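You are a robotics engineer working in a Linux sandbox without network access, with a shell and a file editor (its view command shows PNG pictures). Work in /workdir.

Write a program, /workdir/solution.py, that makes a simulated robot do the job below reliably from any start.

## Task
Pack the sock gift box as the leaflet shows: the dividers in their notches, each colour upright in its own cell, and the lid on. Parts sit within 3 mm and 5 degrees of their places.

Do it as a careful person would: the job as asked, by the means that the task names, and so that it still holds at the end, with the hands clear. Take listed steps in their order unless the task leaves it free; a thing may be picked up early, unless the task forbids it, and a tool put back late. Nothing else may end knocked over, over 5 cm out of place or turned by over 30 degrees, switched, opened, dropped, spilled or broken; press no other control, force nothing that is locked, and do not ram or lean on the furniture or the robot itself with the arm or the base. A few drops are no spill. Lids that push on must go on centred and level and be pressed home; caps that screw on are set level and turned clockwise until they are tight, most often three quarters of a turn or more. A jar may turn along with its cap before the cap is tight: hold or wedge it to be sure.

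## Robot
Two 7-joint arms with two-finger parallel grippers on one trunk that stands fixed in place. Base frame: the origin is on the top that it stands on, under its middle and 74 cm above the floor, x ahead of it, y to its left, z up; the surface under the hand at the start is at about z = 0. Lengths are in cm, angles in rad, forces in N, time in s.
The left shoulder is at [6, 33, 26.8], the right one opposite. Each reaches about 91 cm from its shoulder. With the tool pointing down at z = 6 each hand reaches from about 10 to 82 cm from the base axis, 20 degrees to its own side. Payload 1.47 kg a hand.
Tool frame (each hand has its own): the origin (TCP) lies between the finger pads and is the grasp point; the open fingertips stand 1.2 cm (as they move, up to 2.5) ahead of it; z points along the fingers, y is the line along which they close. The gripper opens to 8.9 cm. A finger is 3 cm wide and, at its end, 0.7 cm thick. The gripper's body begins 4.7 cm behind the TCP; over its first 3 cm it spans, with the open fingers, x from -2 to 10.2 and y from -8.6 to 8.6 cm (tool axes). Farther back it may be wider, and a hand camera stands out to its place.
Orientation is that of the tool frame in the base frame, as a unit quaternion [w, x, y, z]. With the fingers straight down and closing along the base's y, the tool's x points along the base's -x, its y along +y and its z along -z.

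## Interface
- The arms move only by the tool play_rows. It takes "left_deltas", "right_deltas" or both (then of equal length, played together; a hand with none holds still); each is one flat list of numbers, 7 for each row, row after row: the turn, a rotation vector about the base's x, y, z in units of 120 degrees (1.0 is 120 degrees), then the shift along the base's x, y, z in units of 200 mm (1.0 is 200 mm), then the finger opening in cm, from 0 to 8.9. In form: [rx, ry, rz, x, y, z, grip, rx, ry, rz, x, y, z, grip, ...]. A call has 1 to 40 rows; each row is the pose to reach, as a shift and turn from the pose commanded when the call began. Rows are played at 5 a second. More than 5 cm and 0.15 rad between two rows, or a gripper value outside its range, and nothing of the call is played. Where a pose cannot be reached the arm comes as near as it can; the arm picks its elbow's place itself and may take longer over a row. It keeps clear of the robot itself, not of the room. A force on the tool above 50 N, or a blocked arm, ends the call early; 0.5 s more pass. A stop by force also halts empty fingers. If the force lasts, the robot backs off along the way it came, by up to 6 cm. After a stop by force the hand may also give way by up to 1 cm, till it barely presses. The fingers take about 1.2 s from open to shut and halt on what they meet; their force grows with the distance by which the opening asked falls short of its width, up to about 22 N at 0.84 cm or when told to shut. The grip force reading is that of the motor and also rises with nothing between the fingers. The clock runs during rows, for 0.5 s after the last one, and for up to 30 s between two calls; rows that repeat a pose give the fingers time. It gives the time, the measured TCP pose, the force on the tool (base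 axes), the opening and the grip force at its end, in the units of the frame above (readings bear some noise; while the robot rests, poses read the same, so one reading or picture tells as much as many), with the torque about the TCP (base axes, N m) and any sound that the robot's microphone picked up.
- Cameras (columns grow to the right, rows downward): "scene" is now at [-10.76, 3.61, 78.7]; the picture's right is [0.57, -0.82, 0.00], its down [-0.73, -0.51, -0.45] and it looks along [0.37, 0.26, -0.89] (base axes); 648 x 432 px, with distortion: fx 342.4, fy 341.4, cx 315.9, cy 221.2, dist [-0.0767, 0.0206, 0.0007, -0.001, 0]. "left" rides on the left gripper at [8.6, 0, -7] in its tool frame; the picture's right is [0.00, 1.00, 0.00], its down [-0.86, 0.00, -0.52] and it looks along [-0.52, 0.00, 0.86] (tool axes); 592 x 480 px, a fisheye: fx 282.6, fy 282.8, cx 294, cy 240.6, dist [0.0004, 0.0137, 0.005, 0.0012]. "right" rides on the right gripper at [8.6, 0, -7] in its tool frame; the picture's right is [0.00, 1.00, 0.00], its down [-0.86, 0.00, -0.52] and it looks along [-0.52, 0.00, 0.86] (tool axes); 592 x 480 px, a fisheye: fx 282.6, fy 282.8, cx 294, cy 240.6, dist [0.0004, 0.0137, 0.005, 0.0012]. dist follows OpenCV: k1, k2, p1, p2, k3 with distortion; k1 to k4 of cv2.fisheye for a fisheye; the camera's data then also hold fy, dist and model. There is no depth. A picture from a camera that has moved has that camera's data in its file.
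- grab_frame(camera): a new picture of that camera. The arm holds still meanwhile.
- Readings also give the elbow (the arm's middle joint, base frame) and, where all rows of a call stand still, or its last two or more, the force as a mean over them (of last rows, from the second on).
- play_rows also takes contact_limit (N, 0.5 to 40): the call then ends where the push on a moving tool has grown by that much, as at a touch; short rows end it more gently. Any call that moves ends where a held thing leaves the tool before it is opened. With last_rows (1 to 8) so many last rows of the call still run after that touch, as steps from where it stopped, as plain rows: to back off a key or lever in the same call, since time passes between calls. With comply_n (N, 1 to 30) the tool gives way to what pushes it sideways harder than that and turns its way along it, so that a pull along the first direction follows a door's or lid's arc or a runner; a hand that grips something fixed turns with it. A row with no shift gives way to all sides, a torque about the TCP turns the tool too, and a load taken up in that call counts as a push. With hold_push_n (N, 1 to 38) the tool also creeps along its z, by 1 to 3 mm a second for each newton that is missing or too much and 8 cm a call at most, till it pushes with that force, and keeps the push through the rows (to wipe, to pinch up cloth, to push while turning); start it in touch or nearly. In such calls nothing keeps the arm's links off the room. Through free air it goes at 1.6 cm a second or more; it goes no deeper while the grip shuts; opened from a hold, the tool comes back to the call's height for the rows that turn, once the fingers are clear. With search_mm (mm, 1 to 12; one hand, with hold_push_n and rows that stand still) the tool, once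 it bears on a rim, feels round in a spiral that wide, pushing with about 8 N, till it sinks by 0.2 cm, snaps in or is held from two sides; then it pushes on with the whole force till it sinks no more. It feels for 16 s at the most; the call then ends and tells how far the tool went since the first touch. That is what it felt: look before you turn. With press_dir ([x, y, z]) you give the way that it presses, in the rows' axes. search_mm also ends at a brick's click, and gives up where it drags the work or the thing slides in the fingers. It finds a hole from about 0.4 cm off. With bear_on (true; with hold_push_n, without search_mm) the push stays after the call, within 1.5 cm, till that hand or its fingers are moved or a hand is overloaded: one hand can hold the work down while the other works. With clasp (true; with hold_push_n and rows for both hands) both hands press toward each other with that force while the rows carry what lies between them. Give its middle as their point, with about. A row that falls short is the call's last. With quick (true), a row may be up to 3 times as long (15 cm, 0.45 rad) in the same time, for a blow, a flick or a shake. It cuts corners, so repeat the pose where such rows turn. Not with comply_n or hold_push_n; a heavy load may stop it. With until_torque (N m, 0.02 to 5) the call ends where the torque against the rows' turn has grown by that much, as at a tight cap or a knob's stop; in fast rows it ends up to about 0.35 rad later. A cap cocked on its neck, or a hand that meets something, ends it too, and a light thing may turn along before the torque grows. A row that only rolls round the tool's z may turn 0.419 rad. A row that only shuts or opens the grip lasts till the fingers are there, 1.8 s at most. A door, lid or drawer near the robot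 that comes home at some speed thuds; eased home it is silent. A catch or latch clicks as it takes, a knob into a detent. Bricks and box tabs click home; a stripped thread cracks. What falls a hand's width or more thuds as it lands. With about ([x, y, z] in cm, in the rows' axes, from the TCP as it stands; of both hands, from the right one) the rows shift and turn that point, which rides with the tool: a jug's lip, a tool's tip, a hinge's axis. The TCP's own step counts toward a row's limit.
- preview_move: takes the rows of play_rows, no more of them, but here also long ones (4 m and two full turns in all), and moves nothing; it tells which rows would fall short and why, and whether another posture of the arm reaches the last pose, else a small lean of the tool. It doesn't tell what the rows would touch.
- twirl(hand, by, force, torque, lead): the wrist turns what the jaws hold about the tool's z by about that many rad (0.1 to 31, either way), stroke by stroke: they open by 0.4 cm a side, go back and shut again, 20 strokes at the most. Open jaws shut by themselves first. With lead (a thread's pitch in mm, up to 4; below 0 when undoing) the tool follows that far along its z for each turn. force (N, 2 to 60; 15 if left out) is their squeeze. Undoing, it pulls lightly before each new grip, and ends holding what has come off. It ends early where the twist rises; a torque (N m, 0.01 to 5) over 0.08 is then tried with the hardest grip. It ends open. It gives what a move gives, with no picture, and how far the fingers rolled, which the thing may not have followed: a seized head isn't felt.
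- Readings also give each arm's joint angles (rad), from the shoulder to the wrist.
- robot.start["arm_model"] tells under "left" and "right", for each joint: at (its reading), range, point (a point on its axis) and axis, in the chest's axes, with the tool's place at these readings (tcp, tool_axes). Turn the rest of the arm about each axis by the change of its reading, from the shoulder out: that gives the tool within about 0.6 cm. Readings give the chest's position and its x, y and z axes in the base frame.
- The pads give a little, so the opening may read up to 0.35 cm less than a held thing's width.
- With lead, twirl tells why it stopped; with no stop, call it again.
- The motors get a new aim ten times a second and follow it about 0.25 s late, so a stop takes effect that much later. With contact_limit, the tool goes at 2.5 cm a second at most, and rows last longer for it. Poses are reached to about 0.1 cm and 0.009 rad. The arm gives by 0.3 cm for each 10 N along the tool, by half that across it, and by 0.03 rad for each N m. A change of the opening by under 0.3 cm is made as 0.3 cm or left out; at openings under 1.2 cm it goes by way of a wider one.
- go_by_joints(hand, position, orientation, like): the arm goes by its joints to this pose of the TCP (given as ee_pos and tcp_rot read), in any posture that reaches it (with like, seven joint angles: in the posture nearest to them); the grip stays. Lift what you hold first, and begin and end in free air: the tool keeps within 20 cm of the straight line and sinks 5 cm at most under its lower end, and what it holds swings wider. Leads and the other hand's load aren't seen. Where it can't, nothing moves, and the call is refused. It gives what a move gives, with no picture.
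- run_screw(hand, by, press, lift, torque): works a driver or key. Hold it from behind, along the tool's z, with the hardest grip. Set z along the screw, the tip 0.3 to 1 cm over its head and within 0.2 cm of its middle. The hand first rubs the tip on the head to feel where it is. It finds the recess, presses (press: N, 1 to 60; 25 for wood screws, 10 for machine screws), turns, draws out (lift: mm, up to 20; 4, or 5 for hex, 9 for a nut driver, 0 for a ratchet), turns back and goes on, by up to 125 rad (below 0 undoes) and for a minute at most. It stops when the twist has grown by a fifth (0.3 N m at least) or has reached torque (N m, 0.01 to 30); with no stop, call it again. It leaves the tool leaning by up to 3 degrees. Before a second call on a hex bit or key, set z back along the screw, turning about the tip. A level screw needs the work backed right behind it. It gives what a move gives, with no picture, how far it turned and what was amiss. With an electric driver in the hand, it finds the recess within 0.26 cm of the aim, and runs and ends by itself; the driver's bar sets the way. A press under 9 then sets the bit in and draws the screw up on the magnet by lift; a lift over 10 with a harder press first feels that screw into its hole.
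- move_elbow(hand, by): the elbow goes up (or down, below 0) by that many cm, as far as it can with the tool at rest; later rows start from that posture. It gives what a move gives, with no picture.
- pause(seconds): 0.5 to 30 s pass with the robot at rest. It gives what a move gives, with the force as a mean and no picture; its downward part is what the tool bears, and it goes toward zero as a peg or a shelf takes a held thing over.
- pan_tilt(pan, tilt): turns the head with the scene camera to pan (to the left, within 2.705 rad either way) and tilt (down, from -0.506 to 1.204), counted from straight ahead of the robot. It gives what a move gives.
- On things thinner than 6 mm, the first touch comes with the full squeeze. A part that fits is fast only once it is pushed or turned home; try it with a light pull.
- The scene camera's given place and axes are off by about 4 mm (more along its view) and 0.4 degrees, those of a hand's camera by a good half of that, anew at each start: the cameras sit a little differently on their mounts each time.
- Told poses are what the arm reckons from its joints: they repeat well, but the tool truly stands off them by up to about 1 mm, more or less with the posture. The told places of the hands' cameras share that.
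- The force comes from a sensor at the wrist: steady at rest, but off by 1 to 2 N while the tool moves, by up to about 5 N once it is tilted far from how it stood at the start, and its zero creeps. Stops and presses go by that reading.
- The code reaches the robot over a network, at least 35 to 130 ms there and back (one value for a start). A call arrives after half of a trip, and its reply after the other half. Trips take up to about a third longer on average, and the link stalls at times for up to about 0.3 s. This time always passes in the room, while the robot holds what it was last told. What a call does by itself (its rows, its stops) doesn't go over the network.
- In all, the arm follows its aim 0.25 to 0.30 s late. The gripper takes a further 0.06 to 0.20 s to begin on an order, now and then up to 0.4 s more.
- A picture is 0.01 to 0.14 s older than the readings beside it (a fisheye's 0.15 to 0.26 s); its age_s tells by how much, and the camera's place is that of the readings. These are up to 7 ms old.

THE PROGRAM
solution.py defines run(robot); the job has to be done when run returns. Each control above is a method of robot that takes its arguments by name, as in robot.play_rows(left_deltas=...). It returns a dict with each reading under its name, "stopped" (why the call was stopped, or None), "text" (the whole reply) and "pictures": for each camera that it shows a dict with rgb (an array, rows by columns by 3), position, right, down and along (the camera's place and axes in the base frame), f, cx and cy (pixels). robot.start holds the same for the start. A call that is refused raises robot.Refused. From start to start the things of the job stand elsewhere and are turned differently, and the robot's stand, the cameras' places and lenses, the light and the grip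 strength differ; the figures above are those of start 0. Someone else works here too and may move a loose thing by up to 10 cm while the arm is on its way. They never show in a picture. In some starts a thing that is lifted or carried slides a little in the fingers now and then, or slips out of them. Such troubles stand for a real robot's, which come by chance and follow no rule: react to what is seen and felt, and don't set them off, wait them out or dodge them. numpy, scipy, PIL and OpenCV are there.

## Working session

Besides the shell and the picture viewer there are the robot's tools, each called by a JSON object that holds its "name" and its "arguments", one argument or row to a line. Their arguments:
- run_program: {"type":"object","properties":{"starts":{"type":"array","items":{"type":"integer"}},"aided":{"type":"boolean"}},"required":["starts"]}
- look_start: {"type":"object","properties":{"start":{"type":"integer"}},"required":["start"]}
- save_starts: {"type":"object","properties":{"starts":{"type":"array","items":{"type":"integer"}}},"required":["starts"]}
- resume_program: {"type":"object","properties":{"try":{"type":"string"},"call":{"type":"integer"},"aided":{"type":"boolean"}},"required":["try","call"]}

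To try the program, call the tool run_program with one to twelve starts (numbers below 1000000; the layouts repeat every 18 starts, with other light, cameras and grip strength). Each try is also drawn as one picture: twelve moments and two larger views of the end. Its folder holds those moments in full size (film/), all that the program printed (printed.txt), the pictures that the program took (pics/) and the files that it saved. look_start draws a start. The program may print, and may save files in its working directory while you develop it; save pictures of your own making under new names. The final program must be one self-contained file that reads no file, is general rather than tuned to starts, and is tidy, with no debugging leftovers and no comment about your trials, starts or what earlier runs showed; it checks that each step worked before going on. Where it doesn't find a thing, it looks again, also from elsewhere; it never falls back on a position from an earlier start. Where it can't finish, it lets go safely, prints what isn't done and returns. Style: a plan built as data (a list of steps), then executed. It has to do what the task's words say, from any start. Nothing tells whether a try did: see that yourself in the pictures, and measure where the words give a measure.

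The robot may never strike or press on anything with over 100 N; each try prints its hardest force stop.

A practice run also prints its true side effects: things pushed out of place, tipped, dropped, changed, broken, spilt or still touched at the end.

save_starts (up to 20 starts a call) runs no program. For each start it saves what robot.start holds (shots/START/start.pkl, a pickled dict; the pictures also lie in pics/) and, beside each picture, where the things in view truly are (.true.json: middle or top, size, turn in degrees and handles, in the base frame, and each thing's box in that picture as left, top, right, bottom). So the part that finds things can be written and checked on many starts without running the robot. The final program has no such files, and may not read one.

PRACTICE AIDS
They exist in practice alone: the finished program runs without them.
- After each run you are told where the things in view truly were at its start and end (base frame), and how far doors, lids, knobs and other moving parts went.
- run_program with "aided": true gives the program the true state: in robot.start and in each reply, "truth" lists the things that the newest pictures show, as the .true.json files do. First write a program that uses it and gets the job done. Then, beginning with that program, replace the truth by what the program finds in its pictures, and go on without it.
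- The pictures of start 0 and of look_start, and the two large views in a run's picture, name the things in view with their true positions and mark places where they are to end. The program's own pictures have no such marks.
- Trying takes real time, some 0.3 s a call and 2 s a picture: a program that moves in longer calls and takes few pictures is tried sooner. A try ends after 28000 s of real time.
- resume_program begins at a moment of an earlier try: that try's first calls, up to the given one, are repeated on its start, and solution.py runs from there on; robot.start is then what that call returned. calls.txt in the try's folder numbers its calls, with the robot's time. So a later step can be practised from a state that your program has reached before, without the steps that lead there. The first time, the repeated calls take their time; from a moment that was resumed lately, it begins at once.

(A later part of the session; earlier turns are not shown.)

```bash
cd /workdir; cat src/c_parts.py
```

```text
# --------------------------------------------------------------- the parts (cm)
# Each part's frame lies in the middle of its underside, x along its length. The box's y points away from the robot.
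# A shape is (half length, half width, rounding, height); a solid is a pose with a shape.

PITCH, FLOOR, SHOULDER, RIM = 5.8, 0.4, 3.0, 4.4    # cell spacing; heights of the floor, the red wall and the liner
BOX_SHAPE, SLOT_SHAPE = (12.25, 6.45, 0, RIM), (5, 1.7, 0, 1.7)    # a slot is the rack's piece round one divider
HALF_TURNS = [flat(0, 0), flat(0, 0, 0, np.pi)]
LEANS = (0, 0.26, -0.26)
SLIDES = [(0, 0, down, 0, tilt, 0) for down in (0, 0.45) for tilt in (0, 0.09, -0.09, 0.2, -0.2)]    # in the tool's frame

COLOURS = ("red", "orange", "yellow", "green", "white", "blue", "pink", "purple")    # back row, then front row, from the left

# Colours relative to the table: middle and spread of View.tone.
TONES = {
    "red": ((0.85, -0.23, -0.45), (0.28, 0.16, 0.9)),
    "orange": ((0.43, 0.5, -0.1), (0.16, 0.22, 0.8)),
    "yellow": ((-0.06, 0.8, 0.0), (0.11, 0.3, 0.8)),
    "green": ((-0.72, 0.22, -0.3), (0.3, 0.25, 1.0)),
    "white": ((-0.21, -0.18, 0.5), (0.1, 0.11, 0.7)),
    "blue": ((-0.52, -0.72, -0.3), (0.25, 0.3, 1.0)),
    "pink": ((0.24, -0.39, 0.25), (0.18, 0.16, 0.8)),
    "purple": ((0.12, -0.84, -0.35), (0.22, 0.28, 1.0)),
    "liner": ((0.03, 0.4, 0.45), (0.14, 0.2, 0.45)),
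    "floor": ((0.92, -0.13, -0.15), (0.25, 0.18, 0.8)),
    "ribbon": ((0.02, 0.6, 0.4), (0.11, 0.24, 0.5)),
    "card": ((-0.16, -0.1, 0.6), (0.1, 0.13, 0.6)),
}

RIM_OUTLINE = np.concatenate(
    [strip([c - 2.3, s * 5.85, RIM], [c + 2.3, s * 5.85, RIM], 0.4) for s in (1, -1) for c in (-8.7, -2.9, 2.9, 8.7)] +
    [strip([s * 11.65, c - 2.3, RIM], [s * 11.65, c + 2.3, RIM], 0.4) for s in (1, -1) for c in (-2.9, 2.9)])


def clearance(points, solids):
    """Distance of each point from the nearest solid, negative inside it."""
    distance = np.full(points.shape[:-1], np.inf)
    for T, (half_u, half_v, rounding, height) in solids:
        u, v, w = np.moveaxis(place(inverse(T), points), -1, 0)
        beside = off_rectangle(u, v, half_u, half_v) - rounding
        distance = np.minimum(distance, off_rectangle(np.maximum(beside + 50, 0), w - height / 2, 50, height / 2))
    return distance


def lies(T):
    return tilt_of(T) > 0.9


def level_change(T, x):
    return T @ flat(x[0], x[1], 0, x[2])


def arc(radius, z, start, end):
    """Points on a level arc between two angles in degrees."""
    return np.array([(radius * np.cos(a), radius * np.sin(a), z) for a in np.radians(np.linspace(start, end, 7))])


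def in_sight(view, points, solids):
    """Which of the points those solids do not hide."""
    rays = points + np.geomspace(0.01, 0.8, 24)[:, None, None] * (view.position() - points)
    return clearance(rays, solids).min(0) > 0.1


class Box:
    """The box, measured by its liner's rim and by the dividers among its `contents`."""

    def __init__(self):
        self.pose, self.contents = None, []

    def solid(self):
        return self.pose, BOX_SHAPE

    def walls(self):
        return ([(self.pose @ flat(0, s * 6.05), (12.25, 0.4, 0, RIM)) for s in (1, -1)] +
                [(self.pose @ flat(s * 11.85, 0), (0.4, 6.45, 0, RIM)) for s in (1, -1)])

    def holds(self, T):
        return clearance(raised(T, 1)[None, :3, 3], [self.solid()])[0] < 0

    def refine(self, view, guess, covers=()):
        """Its pose near the guess, or None. `covers` are solids that may hide some of it."""
        tops = [place(part.seat, part.top) for part in self.contents if isinstance(part, Divider)]
        rolls = [(guess @ part.seat, part.shape) for part in self.contents if isinstance(part, Roll)]
        outline = np.concatenate([RIM_OUTLINE, *tops])
        outline = outline[in_sight(view, place(guess, outline[:, 0]), rolls + list(covers))]
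        rim = Evidence(view, view.rgb[..., 1], lambda x: (place(level_change(guess, x), outline) + x[3] * Z, view.camera()))
        x = fit([rim], [1, 1, 0.1, 0.03 if view.eye.mount.any() else 0.5], (10, 7, 4, 2, 2))
        hits, across = rim.hits(x), crosswise(outline)
        if hits.sum() < max(50, 0.4 * rim.inside.sum()) or min(hits[across].sum(), hits[~across].sum()) < 10:
            return None
        return level_change(guess, x)

    def find(self, view, covers=()):
        def pattern(u, v):
            d = off_rectangle(u, v, 11.65, 5.85)
            return share(np.abs(d) < 0.4) - share(np.abs(d - 1.6) < 0.4), 0.3 * (share(d < -1) - share(np.abs(d - 2.5) < 0.5))

        gold = view.like("liner") * view.rgb[..., 1]
        layers = thin_lines(view, gold, RIM, 0.4), view.from_above(view.like("floor"), RIM, 0.4)
        guess, score = search(layers, [[1]], pattern, 16.5, 0.4, np.radians(np.arange(-180, 0, 2.5)))
        return self.refine(view, guess, covers) if score > 0.2 else None

    def see(self, view, covers=()):
        """Its pose in that view, even if it has been moved, or None."""
        found = None if self.pose is None else self.refine(view, self.pose, covers)
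        return self.find(view, covers) if found is None else found


class Part:
    """Something to pack. `seat` is its place in the box, `pose` where it is, if that is known, else `near` may tell about where.

    Each kind gives its shape, its `width` between the fingers, the openings to take it and to `release` it,
    the height of its underside over the seat for the last look (`approach`), the `turns` that leave it the same,
    the `pushes` (N) that seat it and the `nudges` to try where it does not go in. Its `grips` for the way to its seat,
    and each hand's `lying_grips`, are (cost, tool pose in its own frame); `end_grip` is for taking it over when it lies."""

    turns, lying_grips, relay_grips, contrast = HALF_TURNS, {}, (), 0.5

    def __init__(self, name, seat):
        self.name, self.seat, self.pose, self.near = name, seat, None, None

    def lose(self, near):
        self.pose, self.near = None, near[:3, 3]

    def fallen(self, T):
        """Whether in that pose it has to be set up again before it can go to its seat."""
        return lies(T)

    def passed_on(self, T):
        """Whether from that pose it may have to go from hand to hand."""
        return lies(T)

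    def entry(self, grip, troubles=0):
        """The poses over its seat through which it goes in."""
        return [flat(0, 0, RIM + 0.4 - self.seat[2, 3])]

    def at_grip(self, view, guess):
        """Its pose between the open fingers, or None if it is not there."""
        return guess

    def seated(self, views, seat):
        """Its pose near its seat, or None."""
        return self.refine(views[0], seat)

    def confirmed(self, views, guesses):
        """Its pose near one of the guesses if two views agree on it, which shows that the height is right; else None."""
        for guess in guesses:
            found = [T for T in (self.refine(view, guess) for view in views) if T is not None]
            for A, B in itertools.combinations(found, 2):
                if apart(A, B)[0] < 0.5:
                    return A
        return None

    def facing(self, poses, eye):
        """The poses mirrored so that the eye lies on the positive side of each axis."""
        signs = np.sign(np.einsum("nij,ni->nj", poses[:, :3, :3], eye - poses[:, :3, 3]) + 1e-9)
        return poses * np.column_stack([signs, np.ones(len(poses))])[:, None]

    def seek(self, views, site, free, others):
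        """Its pose, however it may lie, from several views of a site, or None. It is where a map is `free` and `others` are not.

        Seen `facing`, the points `inside` show its colour and the points `outside` do not; both count from its middle.
        It may be hidden in a `few` of the views."""
        fields, few = [cv2.GaussianBlur(self.showing(view), (0, 0), 0.8) for view in views], max(0, len(views) - 3) * 2 // 3
        room = np.array([level_grid(z, 0.25, site[:2], (20, 20)) for z in np.arange(0.2, 13, 0.4)])
        shown = np.sort([view.at(field, room) for view, field in zip(views, fields)], 0)[few]
        points = room[shown > 0.4]
        points = points[on_map(free, points) & (clearance(points, others) > 0.3)]
        if len(points) < 30:
            return None

        def contrasts(poses):
            for view, field in zip(views, fields):
                faced = self.facing(poses, view.position())
                yield np.subtract(*(view.at(field, place_all(faced, p)).mean(1) for p in (self.inside, self.outside)))

        def score(poses):
            contrast, core = np.sort(list(contrasts(poses)), 0)[few:].mean(0), place_all(poses, self.core)
            return contrast - (clearance(core, others) < 0.1).mean(1) - np.maximum(0, -core[..., 2].min(1))

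        chance, count = np.random.default_rng(0), 12000
        first, second = points[chance.integers(len(points), size=(2, count))]
        dx, dy, dz = (second - first).T
        angles = np.column_stack([np.arctan2(dy, dx), -np.arctan2(dz, np.hypot(dx, dy)) * chance.random(count),
                                  chance.uniform(-np.pi, np.pi, count)])
        poses = np.tile(np.eye(4), (count, 1, 1))
        poses[:, :3, :3] = Rotation.from_euler("ZYX", angles).as_matrix()
        poses[:, :3, 3] = first - np.einsum("nij,nj->ni", poses[:, :3, :3], chance.choice(self.inside, count))
        middle, contrast = evolve(score, poses)
        note("    seek %.2f" % contrast, len(points), np.ravel(list(contrasts(middle[None]))))
        clearest = [views[k] for k in np.argsort(np.ravel(list(contrasts(middle[None]))))[few:]]
        return self.settled(clearest, middle) if contrast > self.contrast else None

    def in_hand(self, views, guess, tool):
        """Its pose between the fingers, where it may have slid since it was taken, or None."""
        found, support = align(self.edges, views, guess, tool, [0.5, 0.03, 0.5, 0, 0.1, 0.005], SLIDES)
        note("    support %.2f" % support)
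        return found if support > 0.4 else None


class Divider(Part):
    HEIGHT, RACK_FLOOR = 3.8, 1.2
    width, opening, release, approach, pushes = 0.3, 2.2, 2.0, 4.8, (4, 7)
    nudges = [(0, 0), (0.1, 0.1), (-0.1, -0.1), (0.1, -0.1), (-0.1, 0.1)]

    def __init__(self, name, seat, length):
        super().__init__(name, seat)
        self.length, self.shape = length, (length / 2, 0.15, 0, self.HEIGHT)
        self.top = np.concatenate([strip([c - 2.4, 0, self.HEIGHT], [c + 2.4, 0, self.HEIGHT], 0.3, 0.25)
                                   for c in np.arange(3 - length / 2, length / 2 - 2, PITCH)])
        # A short one is held off its middle, where it crosses the long one.
        offsets = {0: 0.2, -2: 0, 2: 0.5, -4: 0.5, 4: 0.8} if length > 3 * PITCH else {2.9: 0, 3.7: 0.3, -2.9: 1, -3.7: 1.2}
        self.grips = [(cost, tool_down(offset, 0, 4.2, 0, lean)) for offset, cost in offsets.items() for lean in LEANS]
        # One that lies flat is taken by its edges.
        self.lying_grips = {"left": [(cost, pose((offset * length, 0, 1.9), (roll, 0, 0)) @ tool_down(0, 0, 2.2))
                                     for offset, cost in {0: 0, -0.36: 1, -0.18: 2}.items() for roll in (np.pi / 2, -np.pi / 2)]}
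        self.relay_grips = [(0, tool_down(1.2 - length / 2, 0, 4.2))]
        self.end_grip = tool_down(-length / 2, 0, self.HEIGHT / 2, np.pi, -np.pi / 2)
        half, along = length / 2, np.linspace(0.3 - length / 2, length / 2 - 0.3, 12)
        self.core = lattice(along[::3], [0], (-1.5, 1.5))
        self.inside = np.vstack([lattice(along, [0], [1.9]), lattice(along, [0.15], (-1.6, 0, 1.6))])
        self.outside = np.vstack([lattice(along, [-0.45], [2.2]), lattice(along, [0.45], [-2.2]),
                                  lattice((half + 0.4, -half - 0.4), [0], (-1.4, 0, 1.4, 1.9))])

    def passed_on(self, T):
        return tilt_of(T) > 0.1

    def entry(self, grip, troubles=0):
        """One end goes in first, aslant, and leans on the red wall, which leaves the other end room.
        That is the end farther from the grip, unless this has failed twice."""
        side = (-1 if grip[0, 3] > 0 else 1) * (-1) ** (troubles // 2)
        corner = flat(side * self.length / 2, 0)
        return [corner @ pose((side * x, 0, z), (0, side * tilt, 0)) @ inverse(corner) for x, z, tilt in (
            (-0.27, 4.4, 0.14), (-0.27, 1.6, 0.14), (0.26, 1.6, 0.14), (0.45, 2.2, 0), (0.35, 2.2, 0))]

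    def showing(self, view):
        return view.like("card") * np.clip(view.rgb[..., 2] * 1.5 - 1.8, 0, 1)

    def settled(self, views, middle):
        """Its pose from that of its middle. If it lies flat, its slots tell which edge is the top."""
        def slots(T):
            points = lattice((-PITCH, 0, PITCH), [0], (2.6, 3, 3.4)) if self.length > 3 * PITCH else lattice([0], [0], (0.4, 0.8, 1.2))
            return min(np.mean([view.at(view.rgb[..., 2], place(T, points + x * X)) for view in views]) for x in np.arange(-0.4, 0.5, 0.1))

        both = [backed(middle @ pose(turn=(roll, 0, 0)), self.HEIGHT / 2) for roll in (0, np.pi)]
        guess = min(both, key=slots if lies(min(both, key=tilt_of)) else tilt_of)
        found, support = align(self.edges, views, guess, guess, [0.5, 0.5, 0.5, 0.1, 0.1, 0.1])
        note("    support %.2f" % support)
        if abs(found[2, 2]) < 0.24:
            found = backed(backed(found, -self.HEIGHT / 2) @ pose(turn=(np.arctan(found[2, 2] / found[2, 1]), 0, 0)), self.HEIGHT / 2)
        return found if support > 0.4 else None

    def edges(self, view, T):
        """The top edge without the long one's notches, and the edges that bound it in this view."""
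        eye, h, half = place(inverse(T), view.position()), self.HEIGHT, self.length / 2
        side = 0.15 * np.sign(eye[1])
        outline = [self.top]
        if abs(eye[1]) > 3:
            outline.append(edge([-half, side, 0], [half, side, 0], -Z, 0.25))
        for s in (1, -1):
            y, z = (-side, 0) if s * eye[0] > half else (side, h)
            outline.append(edge([s * half, -0.08, z], [s * half, 0.08, z], s * X, 0.019))
            if abs(eye[1]) > 3:
                outline.append(edge([s * half, y, 0.2], [s * half, y, h - 0.3], s * X, 0.25))
        return np.concatenate(outline), 2 * (view.rgb[..., 2] / 2) ** 1.75

    def refine(self, view, guess):
        """Its pose near the guess, at that height and tilt, or None."""
        def top(view, T):
            outline, field = self.edges(view, T)
            return outline[(outline[:, 0, 2] == self.HEIGHT) | (np.abs(outline[:, 0, 1]) < 0.1)], view.rgb[..., 1]

        starts = lattice((0, 0.9, -0.9), *[[0]] * 4, (0, 0.06, -0.06))
        found, support = align(top, [view], guess, guess, [1, 0.5, 0, 0, 0, 0.05], starts)
        return found if support > 0.55 else None

    def seated(self, views, seat):
        """The notches hide its ends, so only its top is measured."""
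        found, support = align(lambda view, T: (self.top, view.rgb[..., 2]), views, seat, seat, [0, 0.1, 0.3, 0, 0.05, 0.01], SLIDES[:3])
        note("    support %.2f" % support)
        return found if support > 0.4 else None

    def find(self, view, free):
        """A divider of this length that stands in the rack."""
        def pattern(u, v):
            on, beside = np.exp(-(v / 0.3) ** 2), np.abs(np.abs(v) - 1.2) < 0.25
            along, beyond = np.abs(u) < self.length / 2, np.abs(np.abs(u) - self.length / 2 - 1.7) < 1.3
            return [share(on * along) - 0.7 * share(beside & along) - 0.9 * share(on * beyond)]

        lines = thin_lines(view, view.rgb[..., 2], self.RACK_FLOOR + self.HEIGHT, 0.33)
        guess, score = search([lines], free, pattern, self.length / 2 + 3.2, 0.33, np.radians(np.arange(-180, 0, 50 / self.length)))
        return self.refine(view, raised(guess, self.RACK_FLOOR)) if score > 0.35 else None


class Roll(Part):
    """A sock roll, named by its colour. It is measured by the spiral on its top."""

    RADIUS, HEIGHT = 2.4, 6.2
    TOP = np.array([p for p in level_grid(HEIGHT, 0.16, (0, 0), (2, 2)).reshape(-1, 3) if np.hypot(p[0], p[1]) < 1.75])
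    SPIRAL = np.exp(1j * (2 * np.pi * np.hypot(TOP[:, 0], TOP[:, 1]) / 0.59 - np.arctan2(TOP[:, 1], TOP[:, 0])))
    shape, width, opening, release, approach, pushes = (0, 0, RADIUS, HEIGHT), 4.8, 7.2, 5.7, 7.0, (5,)
    nudges = [(0, 0), (0.3, 0), (-0.3, 0), (0, 0.3), (0, -0.3)]
    turns, contrast = [flat(0, 0, 0, angle) for angle in np.radians(np.arange(0, 360, 15))], 0.4
    grips = [(0, tool_down(0, 0, 6.5, 0, lean)) for lean in LEANS]
    relay_grips = [(cost, tool_down(-0.7 * np.sin(lean), 0, z, 0, lean))
                   for z, cost in ((5, 0), (6.7, 1)) for lean in (0, 0.35, -0.35, 0.7, -0.7)]
    lying_grips = {"left": [(0, tool_down(-0.7, 0, 2, 0, np.pi / 2))], "right": [(0, tool_down(0.7, 0, 2, 0, -np.pi / 2))]}
    end_grip = tool_down(0, 0, 6.5)
    core = lattice([0], [0], (-2, 0, 2))
    inside = np.vstack([arc(1.9, 3.1, 0, 360), arc(0.9, 3.1, 0, 360), *(arc(2.3, z, -70, 70) for z in (2.4, 1.3, -1.5, -2.5))])
    outside = np.vstack([arc(2.8, 3.3, 90, 270), arc(2.8, -3.3, -90, 90), lattice([0], (2.8, -2.8), (-2.5, -1.5, 1.5, 2.5))])

    def fallen(self, T):
        return tilt_of(T) > 0.1 or T[2, 3] > 1

    def showing(self, view):
        return view.like(self.name)

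    def facing(self, poses, eye):
        """Also spun round its axis, so that x points towards the eye."""
        poses = super().facing(poses, eye)
        x, y, _ = np.einsum("nij,ni->jn", poses[:, :3, :3], eye - poses[:, :3, 3])
        return poses @ changed(np.eye(4), np.eye(4), np.outer(np.arctan2(y, x), [0, 0, 0, 0, 0, 1]))

    def settled(self, views, middle):
        """Its pose from that of its middle, with its y level."""
        axis = middle[:3, 2] * np.sign(middle[2, 2])
        turned = flat(*middle[:3, 3], np.arctan2(axis[1], axis[0])) @ pose(turn=(0, np.arccos(min(axis[2], 1)), 0))
        found = backed(turned, self.HEIGHT / 2)
        if middle[2, 3] < 2.8 and tilt_of(found) > 1.2:
            return flat(*middle[:2, 3], self.RADIUS, yaw_of(found)) @ backed(pose(turn=(0, np.pi / 2, 0)), self.HEIGHT / 2)
        return found

    def spiral_match(self, view, poses):
        seen = view.at(view.relief, place_all(poses, self.TOP))
        seen -= seen.mean(1, keepdims=True)
        return np.abs(seen @ self.SPIRAL) / np.sqrt(len(self.SPIRAL) / 2 * (seen ** 2 + 1e-5).sum(1))

    def refine(self, view, guess):
        """Its pose near the guess, at that height and tilt, or None."""
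        found, score = sweep(lambda poses: self.spiral_match(view, poses), guess, guess,
                             (2.4, 2.4, 0, 0, 0, 0), (0.12, 0.12, 1, 1, 1, 1))
        tone = np.median(view.at(view.tone, place(found, self.TOP)), 0)
        colour = min(COLOURS, key=lambda name: np.linalg.norm((tone - TONES[name][0]) * [1, 1, 0.3]))
        note("    spiral", round(score, 2), colour, tone)
        return found if score > 0.5 and colour == self.name else None

    def find(self, view, free):
        """Where its colour shows as a disc."""
        def pattern(u, v):
            return [share(np.hypot(u, v) < 2.1) - share(np.abs(np.hypot(u, v) - 3.3) < 0.5)]

        guess, score = search([view.from_above(view.like(self.name), self.HEIGHT, 0.25)], free, pattern, 4, 0.25, [0])
        if score < 0.3:
            return None
        return self.refine(view, guess) if view.on_hand else guess

    def at_grip(self, view, guess):
        """Of a lying one, the camera sees one end; the spiral tells whether that is its top."""
        if lies(guess):
            away, facing = sorted((guess, guess @ pose((0, 0, self.HEIGHT), (0, np.pi, 0))),
                                  key=lambda T: T[:3, 2] @ (view.position() - T[:3, 3]))
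            return away if self.refine(view, facing) is None else facing
        self.sample = view, self.refine(view, guess)
        return self.sample[1]

    def in_hand(self, views, guess, tool):
        """Matches its top and its paper band with the picture from before it was taken."""
        before, stood = self.sample
        eye = place(inverse(stood), before.position())
        side = np.array([(self.RADIUS * np.cos(a), self.RADIUS * np.sin(a), z) for z in np.arange(1.2, 4.7, 0.12)
                         for a in np.arctan2(eye[1], eye[0]) + np.linspace(-0.6, 0.6, 5)])

        def looks(view, poses):
            return view.at(view.relief, place_all(poses, self.TOP))[..., None], view.at(view.tone, place_all(poses, side))[..., :2]

        sight = pose(place(guess, self.HEIGHT * Z))
        across = unit(np.cross(tool[:3, 1], sight[:3, 3] - views[0].position()))
        sight[:3, :3] = np.column_stack([across, tool[:3, 1], np.cross(across, tool[:3, 1])])
        reference = looks(before, stood[None])
        found, score = sweep(lambda poses: sum(map(likeness, looks(views[0], poses), reference)) / 2, guess, sight,
                             (1.2, 0, 1.05, 0, 0.24, 0), (0.1, 1, 0.15, 1, 0.03, 1))
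        note("    match", round(score, 2))
        return found if score > 0.55 else None


class Lid(Part):
    """The clear lid. It is measured by its ribbon and held by its bow."""

    TOP = 4.4
    shape, width, opening, release, approach, pushes = (12.2, 6.4, 0, TOP), 4.0, 7.0, 6.5, 4.4, (4, 10)
    nudges = [(0, 0), (0.2, 0), (-0.2, 0), (0, 0.2), (0, -0.2)]
    grips = [(0, tool_down(0, 0, 6.9, np.pi / 2))]
    core = lattice((-10, 10), (-5, 5), [0])
    inside = np.vstack([lattice((-11.6, -9, -6, -3.5, 3.5, 6, 9, 11.6), (-0.3, 0.3), [0]), lattice((-0.3, 0.3), (-5.8, -3.5, 3.5, 5.8), [0])])
    outside = np.vstack([lattice((-11.6, -8, -4, 4, 8, 11.6), (-1, 1), [0]), lattice((-1, 1), (-5.8, -4, 4, 5.8), [0])])

    def showing(self, view):
        return view.like("ribbon")

    def settled(self, views, middle):
        """Its pose from that of its ribbon's crossing."""
        guess = backed(min((middle @ pose(turn=(roll, 0, 0)) for roll in (0, np.pi)), key=tilt_of), self.TOP)
        found, support = align(self.edges, views, guess, guess, [0.5, 0.5, 0.5, 0.1, 0.1, 0.1])
        return found if support > 0.45 else None

    def edges(self, view, T):
        z = self.TOP
        outline = [piece for s in (1, -1) for piece in (
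            strip([s * 3.2, 0, z], [s * 11.8, 0, z], 1.2), edge([s * 12.25, -0.45, z], [s * 12.25, 0.45, z], s * X, 0.08),
            strip([0, s * 2.8, z], [0, s * 6.1, z], 1.2, 0.2), edge([-0.45, s * 6.45, z], [0.45, s * 6.45, z], s * Y, 0.08))]
        return np.concatenate(outline), view.rgb[..., 1] - view.rgb[..., 2]

    def refine(self, view, guess):
        """Its pose near the guess, at that height and tilt, or None."""
        found, support = align(self.edges, [view], guess, guess, [1, 1, 0.03, 0, 0, 0.1], lattice(*[(0, 0.9, -0.9)] * 2, *[[0]] * 4))
        return found if support > 0.45 else None

    def find(self, view, free):
        def pattern(u, v):
            d = np.minimum(off_rectangle(u, v, 12, 0), off_rectangle(u, v, 0, 6.2))
            away = np.hypot(u, v) > 3.5
            return [0.8 * share(d < 0.55) + 0.2 * share(np.hypot(u, v) < 1.8) - share(away & (np.abs(d - 1.5) < 0.4))]

        gold = view.from_above(view.like("ribbon"), self.TOP, 0.4)
        guess, score = search([gold], free, pattern, 14.5, 0.4, np.radians(np.arange(-180, 0, 3)))
        return self.refine(view, guess) if score > 0.3 else None
```

```bash
cd /workdir; cat src/d_arm.py
```

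```text
# ------------------------------------------------------------------ the arms


class Trouble(Exception):
    """Something did not go as planned; the step looks afresh and tries again."""


class Arm:
    """One arm. It moves in polar coordinates round its own base, so that the wrist never has to wind past its stop.

    `reach` is the range of the wrist's distance from the base, `twist` the middle of the range of the hand's
    heading, counted from the direction in which the arm points."""

    def __init__(self, robot, name, reach, twist, rest):
        self.robot, self.name, self.reach, self.twist = robot, name, reach, twist
        self.base = np.add(robot.start["arm_model"][name]["point"][0], robot.start["chest position"])[:2]
        self.rest = self.from_polar([*rest, twist, 0, 0])
        self.eye = Eye()
        self.read(robot.start)
        self.aim, self.opening, self.rest_joints = self.tool, WIDE, None
        self.holding, self.held_width = None, 0

    def read(self, reply):
        w, x, y, z = reply[self.name + "_tcp_rot"]
        self.tool = pose(reply[self.name + "_ee_pos"], Rotation.from_quat([x, y, z, w]).as_rotvec())
        self.width, self.joints = reply[self.name + "_grip_width"], reply[self.name + "_joint angles"]

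    def polar(self, tool):
        """Distance, direction, height, heading from that direction, and lean about two axes."""
        dx, dy = tool[:2, 3] - self.base
        direction = np.arctan2(dy, dx)
        turn = tool @ inverse(tool_down(0, 0, 0))
        heading = np.arctan2(turn[1, 0] - turn[0, 1], turn[0, 0] + turn[1, 1])
        lean = turn_of(flat(0, 0, 0, -heading) @ turn)[:2]
        return np.array([np.hypot(dx, dy), direction, tool[2, 3], self.twist + wrap(heading - direction - self.twist), *lean])

    def from_polar(self, p):
        x, y = self.base + p[0] * np.array([np.cos(p[1]), np.sin(p[1])])
        return flat(x, y, p[2], p[1] + p[3]) @ pose(turn=(p[4], p[5], 0)) @ tool_down(0, 0, 0)

    def above(self, point, height, twist):
        """The pose over a point, or as near to it as the arm reaches with ease."""
        distance, direction = self.polar(tool_down(*point))[:2]
        distance = np.clip(distance, self.reach[0] + 7, self.reach[1] - 7)
        return self.from_polar([distance, direction, height, self.twist + twist, 0, 0])

    def strain(self, tool):
        """How awkward a pose is for the arm: 0 if easy, infinite if out of reach."""
        distance = np.linalg.norm(place(tool, -WRIST * Z)[:2] - self.base)
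        spare = min(distance - self.reach[0], self.reach[1] - distance)
        wound = abs(self.polar(tool)[3] - self.twist)
        if spare < 0 or wound > 2.9:
            return np.inf
        return max(0, 1 - spare / 3) + max(0, wound - 2.2)

    def path(self, targets, step, turn):
        """Poses from the present aim through the targets, at most `step` cm and `turn` rad apart."""
        poses, a = [], self.polar(self.aim)
        for b in map(self.polar, targets):
            d = b - a
            length = np.linalg.norm([d[0], d[1] * max(a[0], b[0]), d[2]])
            angle = np.hypot(d[1] + d[3], np.hypot(d[4], d[5])) + abs(d[1] + d[3]) * np.hypot(d[4], d[5]) / 4
            count = int(np.ceil(max(length / step, angle / turn, 1)))
            poses += [self.from_polar(a + d * k / count) for k in range(1, count + 1)]
            a = b
        return poses

    def rows(self, poses):
        values = [[*turn_of(T @ inverse(self.aim)) / np.radians(120), *(T[:3, 3] - self.aim[:3, 3]) / 20, self.opening]
                  for T in poses]
        return {self.name + "_deltas": np.ravel(values).tolist()}

    def reaches(self, *targets):
        """Whether the robot itself reckons that it can pass through these poses."""
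        reply = self.robot.preview_move(**self.rows(self.path(targets, 25, 0.9)))
        return "fall short" not in reply["text"]

    def move(self, *targets, step=3.5, touch=None):
        """Moves through the targets and comes to rest; with `touch` (N) only until it meets something.
        Tells whether it arrived."""
        poses = self.path(targets, step, 0.12)
        poses += poses[-1:] * 2
        while poses:
            count = 40 if all(apart(T, self.aim)[1] < 2.8 for T in poses[:40]) else 23
            batch, poses = poses[:count], poses[count:]
            reply = self.robot.play_rows(**self.rows(batch), **({"contact_limit": touch} if touch else {}))
            self.read(reply)
            if self.holding and ("left the tool" in (reply["stopped"] or "") or self.width < self.held_width / 2):
                lost, self.holding, self.aim = self.holding, None, self.tool
                lost.lose(self.tool)
                note("SLIP", lost.name, self.name, self.tool[:3, 3])
                raise Trouble(f"the {lost.name} slipped from the fingers")
            if reply["stopped"] or any("out of reach" in key for key in reply):
                row = min(batch, key=lambda T: apart(T, self.tool)[0])
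                on_line = touch and apart(row, self.tool)[0] < 0.5
                self.aim = raised(row, self.tool[2, 3] - row[2, 3]) if on_line else self.tool
                return False
            self.aim = batch[-1]
        if len(targets) > 1:
            self.aim = between(self.aim, self.tool, 0.25 if apart(self.aim, self.tool)[0] < 0.22 else 0.8)
        return True

    def over(self, target, height):
        """The way to a pose: up to that height, across, and down."""
        return [raised(T, max(0, height - T[2, 3])) for T in (self.aim, target)] + [target]

    def travel(self, target, height=CLEAR):
        if not self.move(*self.over(target, height)):
            raise Trouble(f"the {self.name} arm was stopped on its way")

    def feel_way(self, *targets):
        if not self.move(*targets, step=0.5, touch=5):
            raise Trouble(f"the {self.name} hand met something")

    def wipe(self, target, push):
        """Moves to the target while it pushes down with that force (N)."""
        self.read(self.robot.play_rows(**self.rows(self.path([target, target], 0.5, 0.12)), hold_push_n=push))
        self.aim = self.tool

    def set_opening(self, opening):
        self.opening, self.holding = opening, None
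        self.move(self.aim)

    def grip(self, part, width):
        self.set_opening(0)
        found = self.width
        if abs(found - width) > 0.2:
            self.let_go(found + 1.5)
            raise Trouble(f"the grip on the {part.name} was {found} cm wide")
        self.holding, self.held_width = part, found

    def let_go(self, opening):
        """Eases the grip first, since a light thing can follow one finger through the first stroke."""
        self.set_opening(min(self.width + 0.4, WIDE))
        self.set_opening(min(opening, WIDE))

    def rise(self, height):
        if self.aim[2, 3] < height:
            self.move(raised(self.aim, height - self.aim[2, 3]), step=1.5)

    def take_posture(self, target, joints):
        x, y, z, w = Rotation.from_matrix(target[:3, :3]).as_quat()
        self.read(self.robot.go_by_joints(hand=self.name, position=target[:3, 3].tolist(),
                                          orientation=[float(v) for v in (w, x, y, z)], like=joints))
        self.aim = target if apart(target, self.tool)[0] < 0.3 else self.tool

    def rests(self):
        return apart(self.aim, self.rest)[0] < 1

    def go_to_rest(self):
        """Out of the way, by its joints if the hand is level or cannot go straight. The elbow drifts as the arm works,
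        so it also takes its first posture again."""
        if not self.rests() and (tilt_of(self.aim) < 2 or not self.move(*self.over(self.rest, CLEAR))):
            self.rise(33)
        if np.abs(np.subtract(self.joints, self.rest_joints)).max() > 0.3:
            self.take_posture(self.rest, self.rest_joints)

    def look(self):
        picture = self.robot.grab_frame(camera=self.name)["pictures"][self.name]
        return View(picture, self.eye, [place(self.tool, piece) for piece in finger_pieces(self.width)])
```

```bash
cd /workdir; sed -n 1,310p src/e_pack.py
```

```text
# ------------------------------------------------------------------- packing

LOOKOUTS = [tool_down(24, 54, 21), tool_down(24, 56, 21, np.pi / 2), tool_down(34, 50, 21), tool_down(30, 25, 21)]
SITES = [np.array([28, y, 0]) for y in (30, 52, 5, -20)]    # from over these, the hands see the whole work area
# How the hands stand to pass a part: the right one level, the left one over its fingertips with the camera turned away.
EXCHANGE = {"right": tool_down(29.5, 19.5, 23.5, -2, -np.pi / 2), "left": tool_down(29.5, 19.5, 23.5, -2)}


class Way:
    """How a part is to be moved: by which arm, with which grip, and where to (`spot`, or else its seat), turned how.

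    Once the part is taken, `source` is the tool's pose at that moment and `held` the part's pose in the tool's frame."""

    def __init__(self, cost, arm, grip, turn, spot):
        self.cost, self.arm, self.grip, self.turn, self.spot = cost, arm, grip, turn, spot
        self.source, self.held, self.troubles = None, None, 0


class Packer:
    def __init__(self, robot, parts):
        self.robot, self.parts, self.box, self.eye, self.way = robot, parts, Box(), Eye(), None
        self.left = Arm(robot, "left", (13, 49), np.radians(-25), (30, np.radians(80), 22))
        self.right = Arm(robot, "right", (24, 69), -np.pi, (32, np.radians(-15), 28))
        self.arms = self.left, self.right
        self.backdrop, self.rack, self.failed_grips = np.full(GROUND.shape[:2], np.inf), [], []
        self.fixtures = [(flat(*arm.base), (0, 0, 6, 40)) for arm in self.arms] + [(flat(0, 0), (0, 0, 4, 80))]

    # Getting ready

    def get_ready(self):
        """Brings both arms into their working postures, clear of the scene camera's sight."""
        for arm in self.arms:
            arm.rise(33)
        self.right.take_posture(self.right.rest, [-0.26, -0.3, 0, 2.2, 0, 1.3, 0])
        self.left.take_posture(tool_down(12, 68, 33), [-1.4, -0.3, 0, 2.2, 0, 1.3, 1.7])
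        self.left.take_posture(self.left.rest, [0.2, -0.4, -1.3, 2.15, 2.7, -1.15, 0.1])    # wrist turned over, to reach close in
        for arm in self.arms:
            arm.rest_joints = arm.joints
        self.robot.pan_tilt(pan=0.4, tilt=1.1)

    def find_box(self):
        self.survey()
        for lookout in reversed(LOOKOUTS):
            if self.box.pose is not None:
                return
            self.left.travel(lookout)
            self.box.pose = self.box.find(self.left.look())
        raise Trouble("the box was not found")

    def calibrate(self, arm):
        """Looks at the box from four sides, and finds the seat of the camera that makes the pictures agree."""
        self.make_way(arm)
        views = []
        for height, twist in (22, 0), (13, -1.4), (13, 0), (13, 1.4):
            arm.travel(arm.above(self.box.pose[:3, 3], height, twist), 13)
            views.append(arm.look())
            self.see_box(views[-1])
        rims = [Evidence(view, view.rgb[..., 1],
                         lambda x, view=view: (place(level_change(self.box.pose, x), RIM_OUTLINE), view.camera(x[3:])))
                for view in views]
        for shift in lattice((0, 0.5, -0.5), (0, 0.5, -0.5)):
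            x = fit(rims, [1, 1, 0.1, 0.3, 0.3, 0.3, 0.005, 0.005, 0.005], (13, 9, 6, 4, 2, 2), [0, 0, 0, *shift, 0, 0, 0, 0])
            note("calibrated", arm.name, x * 10, [(int(e.hits(x).sum()), int(e.inside.sum())) for e in rims])
            if all(rim.hits(x).sum() > 0.7 * rim.inside.sum() for rim in rims):
                arm.eye.mount, self.box.pose = x[3:], level_change(self.box.pose, x)
                note.eyes(self)
                return
        raise Trouble(f"the {arm.name} camera's pictures of the box do not agree")

    def make_way(self, working=None):
        for arm in self.arms:
            if arm is not working:
                arm.go_to_rest()

    # Looking

    def loose(self):
        return [part for part in self.parts if part not in self.box.contents]

    def standing(self, but=None):
        """The solids of the loose parts whose poses are known."""
        return [(part.pose, part.shape) for part in self.loose() if part is not but and part.pose is not None]

    def others(self, part):
        """The solids of all else that is known, the box apart."""
        return self.fixtures + self.standing(part) + [(self.box.pose @ other.seat, other.shape) for other in self.box.contents]

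    def find_standing(self, part, view):
        """The part's pose if it stands as it should outside the box, or None."""
        alike = [(other.pose, other.shape) for other in self.loose()
                 if other is not part and other.pose is not None and not isinstance(other, Roll)]
        return part.find(view, (clearance(GROUND + 2 * Z, self.fixtures + [self.box.solid()] + alike) > 1) & (self.backdrop > 0))

    def see_box(self, view):
        covers = [(arm.tool @ self.way.held, Roll.shape) for arm in self.arms if isinstance(arm.holding, Roll)]
        found = self.box.see(view, covers)
        if found is None:
            self.survey()
            raise Trouble("the box is not in sight")
        if apart(found, self.box.pose)[0] > 1.5: note("BOX MOVED", self.box.pose[:2, 3], found[:2, 3])
        self.box.pose = found

    def survey(self):
        """Notes roughly where the box, the lid and the loose rolls are now."""
        self.make_way()
        view = View(self.robot.grab_frame(camera="scene")["pictures"]["scene"], self.eye)
        box = self.box.see(view)
        if box is not None and (self.box.pose is None or apart(box, self.box.pose)[0] > 1.5):
            if self.box.pose is not None: note("BOX MOVED (scene)", self.box.pose[:2, 3], box[:2, 3])
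            self.box.pose = box
        for part in reversed(self.loose()) if self.box.pose is not None else ():
            unsuited = isinstance(part, Divider) or part.pose is not None and (part.fallen(part.pose) or self.box.holds(part.pose))
            found = None if unsuited else self.find_standing(part, view)
            if found is not None and (part.pose is None or apart(found, part.pose)[0] > 2):
                if part.pose is not None: note("MOVED (scene)", part.name, part.pose[:2, 3], found[:2, 3])
                part.pose = found
        return view

    def map_backdrop(self):
        """Notes how far each place is from the big things that stand beyond the work, such as the leaflet and cartons."""
        view = self.survey()
        tone = view.at(cv2.GaussianBlur(view.tone, (0, 0), 1.5), GROUND)
        covered = ((np.abs(tone[..., :2]).max(-1) > 0.07) | (tone[..., 2] > 0.2)) & (GROUND[..., 0] > 42)
        covered &= in_sight(view, GROUND.reshape(-1, 3), self.standing()).reshape(covered.shape)
        covered = cv2.morphologyEx(np.uint8(covered), cv2.MORPH_OPEN, np.ones((5, 9)))
        self.backdrop = cv2.distanceTransform(1 - covered, cv2.DIST_L2, 3) - cv2.distanceTransform(covered, cv2.DIST_L2, 3)
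        note.backdrop(self)

    def look_over(self, part, view):
        """Looks for the part where it should stand. Dividers look alike, so all loose ones are told apart afresh."""
        kin = [other for other in self.loose() if isinstance(part, Divider) and isinstance(other, Divider) and other is not part]
        for other in kin:
            other.pose = None if other.pose is None else other.refine(view, other.pose)
        for other in [part] + kin:
            if other.pose is None:
                other.pose = self.find_standing(other, view)
                if isinstance(other, Divider) and other.pose is not None and clearance(other.pose[None, :3, 3], self.rack)[0] > 0:
                    self.rack.append((raised(other.pose, -other.pose[2, 3]), SLOT_SHAPE))

    def face(self, site, heading, height=21):
        """A picture of a site, taken in about that heading by whichever hand gets there easily, or None."""
        options = [(self.cost(arm, tool, 0, self.fixtures) + back / 5 + abs(turn) + 0.5 * arm.rests(), arm, tool)
                   for arm in self.arms for turn in (0, 0.5, -0.5) for back in (0, 7, 14)
                   for tool in [flat(*site[:2], 0, heading + turn) @ tool_down(-back, 0, height)]]
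        for cost, arm, tool in sorted(options, key=lambda option: option[0]):
            if cost < 6:
                self.make_way(arm)
                arm.opening = 0
                if arm.reaches(*arm.over(tool, height)):
                    arm.travel(tool, height)
                    return arm.look()
        return None

    def seek(self, part, site):
        """Looks round a site for the part, however it may lie. Unless it is seen standing, a second round follows,
        about where it seems to be."""
        views, guesses = [], []
        seats = [self.box.pose @ other.seat for other in self.loose() if other.shape == part.shape]
        for headings in (0, -2.1, 2.1), (1, 3.1, -1):
            for view in filter(None, [self.face(site, heading) for heading in headings]):
                part.pose = None
                self.look_over(part, view)
                views, guesses = views + [view], guesses + [part.pose] * (part.pose is not None)
            part.pose = part.confirmed(views, guesses + seats)
            if part.pose is not None:
                note.seek(self, part, views, site)
                return
            part.pose = part.seek(views, site, self.backdrop > 2, self.others(part)) if len(views) > 1 else None
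            note.seek(self, part, views, site)
            site = site if part.pose is None else part.pose[:3, 3]

    def locate(self, part):
        """Finds the part: where it was lost, else where such parts stand, else anywhere."""
        if part.pose is None and part.near is not None:
            self.seek(part, part.near)
        elif part.pose is not None and not isinstance(part, Divider):
            self.survey()
        if part.pose is None and not isinstance(part, Divider):
            self.survey()
        for lookout in LOOKOUTS:
            if part.pose is None:
                self.make_way(self.left)
                self.left.travel(lookout)
                self.look_over(part, self.left.look())
        for site in SITES:
            if part.pose is None:
                self.seek(part, site)
        part.near = None
        if part.pose is None:
            raise Trouble(f"the {part.name} was not found")

    def prefer_standing(self, part):
        """A fallen divider may lean on its neighbour, so a like one that still stands goes first."""
        for other in self.loose():
            if isinstance(other, Divider) and other.shape == part.shape and other.pose is not None and lies(part.pose) > lies(other.pose):
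                fallen, part.pose = part.pose, other.pose
                other.lose(fallen)

    def post_watcher(self, part):
        """The right hand's camera watches a divider from the side, since the left one sees it only edge on."""
        x, y = (self.box.pose @ part.seat)[:2, 3]
        post = tool_down(x + 7, y - 21.5, 16, np.pi)
        if isinstance(part, Divider) and apart(post, self.right.aim)[0] > 2:
            self.right.opening = 0
            self.right.move(*self.right.over(post, CLEAR))

    def views_of_seat(self, arm, part):
        """Pictures of the part's seat, the first by that arm, all brought to agree on where the box is."""
        views = [arm.look()]
        self.see_box(views[0])
        if isinstance(part, Divider):
            self.post_watcher(part)
            views.append(self.right.look())
            box = self.box.refine(views[1], self.box.pose)
            if box is not None:
                views[1].told = self.box.pose @ inverse(box) @ views[1].told
        return views

    def sits(self, part):
        """Whether a part that was let go over its seat sits there."""
        seat = self.box.pose @ part.seat
        if part.near is None or np.linalg.norm(part.near[:2] - seat[:2, 3]) > 5:
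            return False
        arm = min(self.arms, key=lambda arm: apart(arm.aim, seat)[0])
        if np.linalg.norm((arm.aim - seat)[:2, 3]) > 8:
            arm = self.left
            self.make_way(arm)
            arm.travel(arm.above(seat[:3, 3], 16, 0), 19)
        views = self.views_of_seat(arm, part)
        seat = self.box.pose @ part.seat
        found = part.seated(views, seat)
        note.check(part, seat, found)
        return found is not None and apart(found, seat)[0] < 0.22 and apart(found, seat)[1] < 0.06

    # Choosing a way

    def arms_for(self, part):
        return self.arms if isinstance(part, Roll) else [self.left]

    def solids(self, part):
        """What the hand has to keep clear of while it moves that part."""
        table = flat(0, 0, -10.5), (200, 200, 0, 10)
        return self.others(part) + self.rack + [table] + ([self.box.solid()] if isinstance(part, Roll) else self.box.walls())

    def cost(self, arm, tool, opening, solids):
        """How awkward and tight a pose is, and whether it has led to trouble before."""
        strain = arm.strain(tool)
        if strain == np.inf:
            return strain
        body, fingers = place(tool, HAND_BODY), place(tool, np.vstack(finger_pieces(opening)))
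        gap, room = clearance(fingers, solids).min(), clearance(body, solids).min()
        if min(gap, room) < 0:
            return np.inf
        room = min(room, clearance(body, self.fixtures).min() - 1.5)
        backdrop = on_map(self.backdrop, np.vstack([body, fingers])).min()
        failures = sum(apart(tool, T)[0] < 3 for T in self.failed_grips if turned_alike(tool, T))
        return strain + 3 * max(0, 0.8 - gap) + 0.3 * max(0, 3 - room) + max(0, 4 - backdrop) ** 2 / 4 + 3 * failures

    def goal(self, part, way):
        return (self.box.pose @ part.seat if way.spot is None else way.spot) @ way.turn

    def opening_for(self, part, start):
        if isinstance(part, Divider) and lies(start):
            return part.HEIGHT + 1.2
        return part.release if self.box.holds(start) and not part.fallen(start) else part.opening

    @staticmethod
    def grips_for(part, arm, start, spot):
        return part.lying_grips.get(arm.name, ()) if lies(start) else part.grips if spot is None else part.relay_grips

    def ways(self, part, arm, grips, start, spot):
        """All ways for that arm from a start to a spot, or else to the seat."""
        solids, goal = self.solids(part), self.box.pose @ part.seat if spot is None else spot

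        def holds(T, grip, opening, entry=()):
            for turn in part.turns:
                tool = T @ turn @ grip
                cost = max(self.cost(arm, each, opening, solids) for each in [tool] + [T @ turn @ step @ grip for step in entry])
                if cost < np.inf:
                    yield cost + 2 * (np.pi - tilt_of(tool)), arm.polar(tool)[3], turn

        for cost, grip in grips:
            picks = holds(start, grip, self.opening_for(part, start))
            puts = holds(goal, grip, part.release, part.entry(grip)[1:3] if spot is None else ())
            for (cost_1, twist_1, turn_1), (cost_2, twist_2, turn_2) in itertools.product(picks, puts):
                yield Way(cost + cost_1 + cost_2 + 0.1 * abs(twist_1 - twist_2), arm, turn_1 @ grip, turn_2 @ turn_1.T, spot)

    def best_way(self, part, start, spot=None):
        """The easiest way that the robot itself reckons it can go, or None."""
        ways = [way for arm in self.arms_for(part) for way in self.ways(part, arm, self.grips_for(part, arm, start, spot), start, spot)]
        ways.sort(key=lambda way: way.cost)
        while ways:
            best, arm = ways[0], ways[0].arm
            pick, put = start @ best.grip, self.goal(part, best) @ best.grip
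            entry = [self.goal(part, best) @ T @ best.grip for T in part.entry(best.grip)] if spot is None else []
            if not arm.reaches(*arm.over(pick, CLEAR)):
                ways = [way for way in ways if way.arm is not arm or not turned_alike(way.grip, best.grip)]
            elif not arm.reaches(*arm.over(pick, CLEAR), raised(pick, 8), raised(put, 8), *entry, put):
                ways = [way for way in ways if way.arm is not arm or not turned_alike(way.turn @ way.grip, best.turn @ best.grip)]
            else:
                note(part.name, arm.name, "cost %.1f" % best.cost, "relay" if spot is not None else "")
                return best
        return None

    def free_spots(self, part):
        """Places on the table with room for a roll, the roomiest and nearest to the box first."""
        places = level_grid(1, 1, (27, 18), (16, 34)).reshape(-1, 3)
        room = clearance(places, self.others(part) + [self.box.solid()])
```

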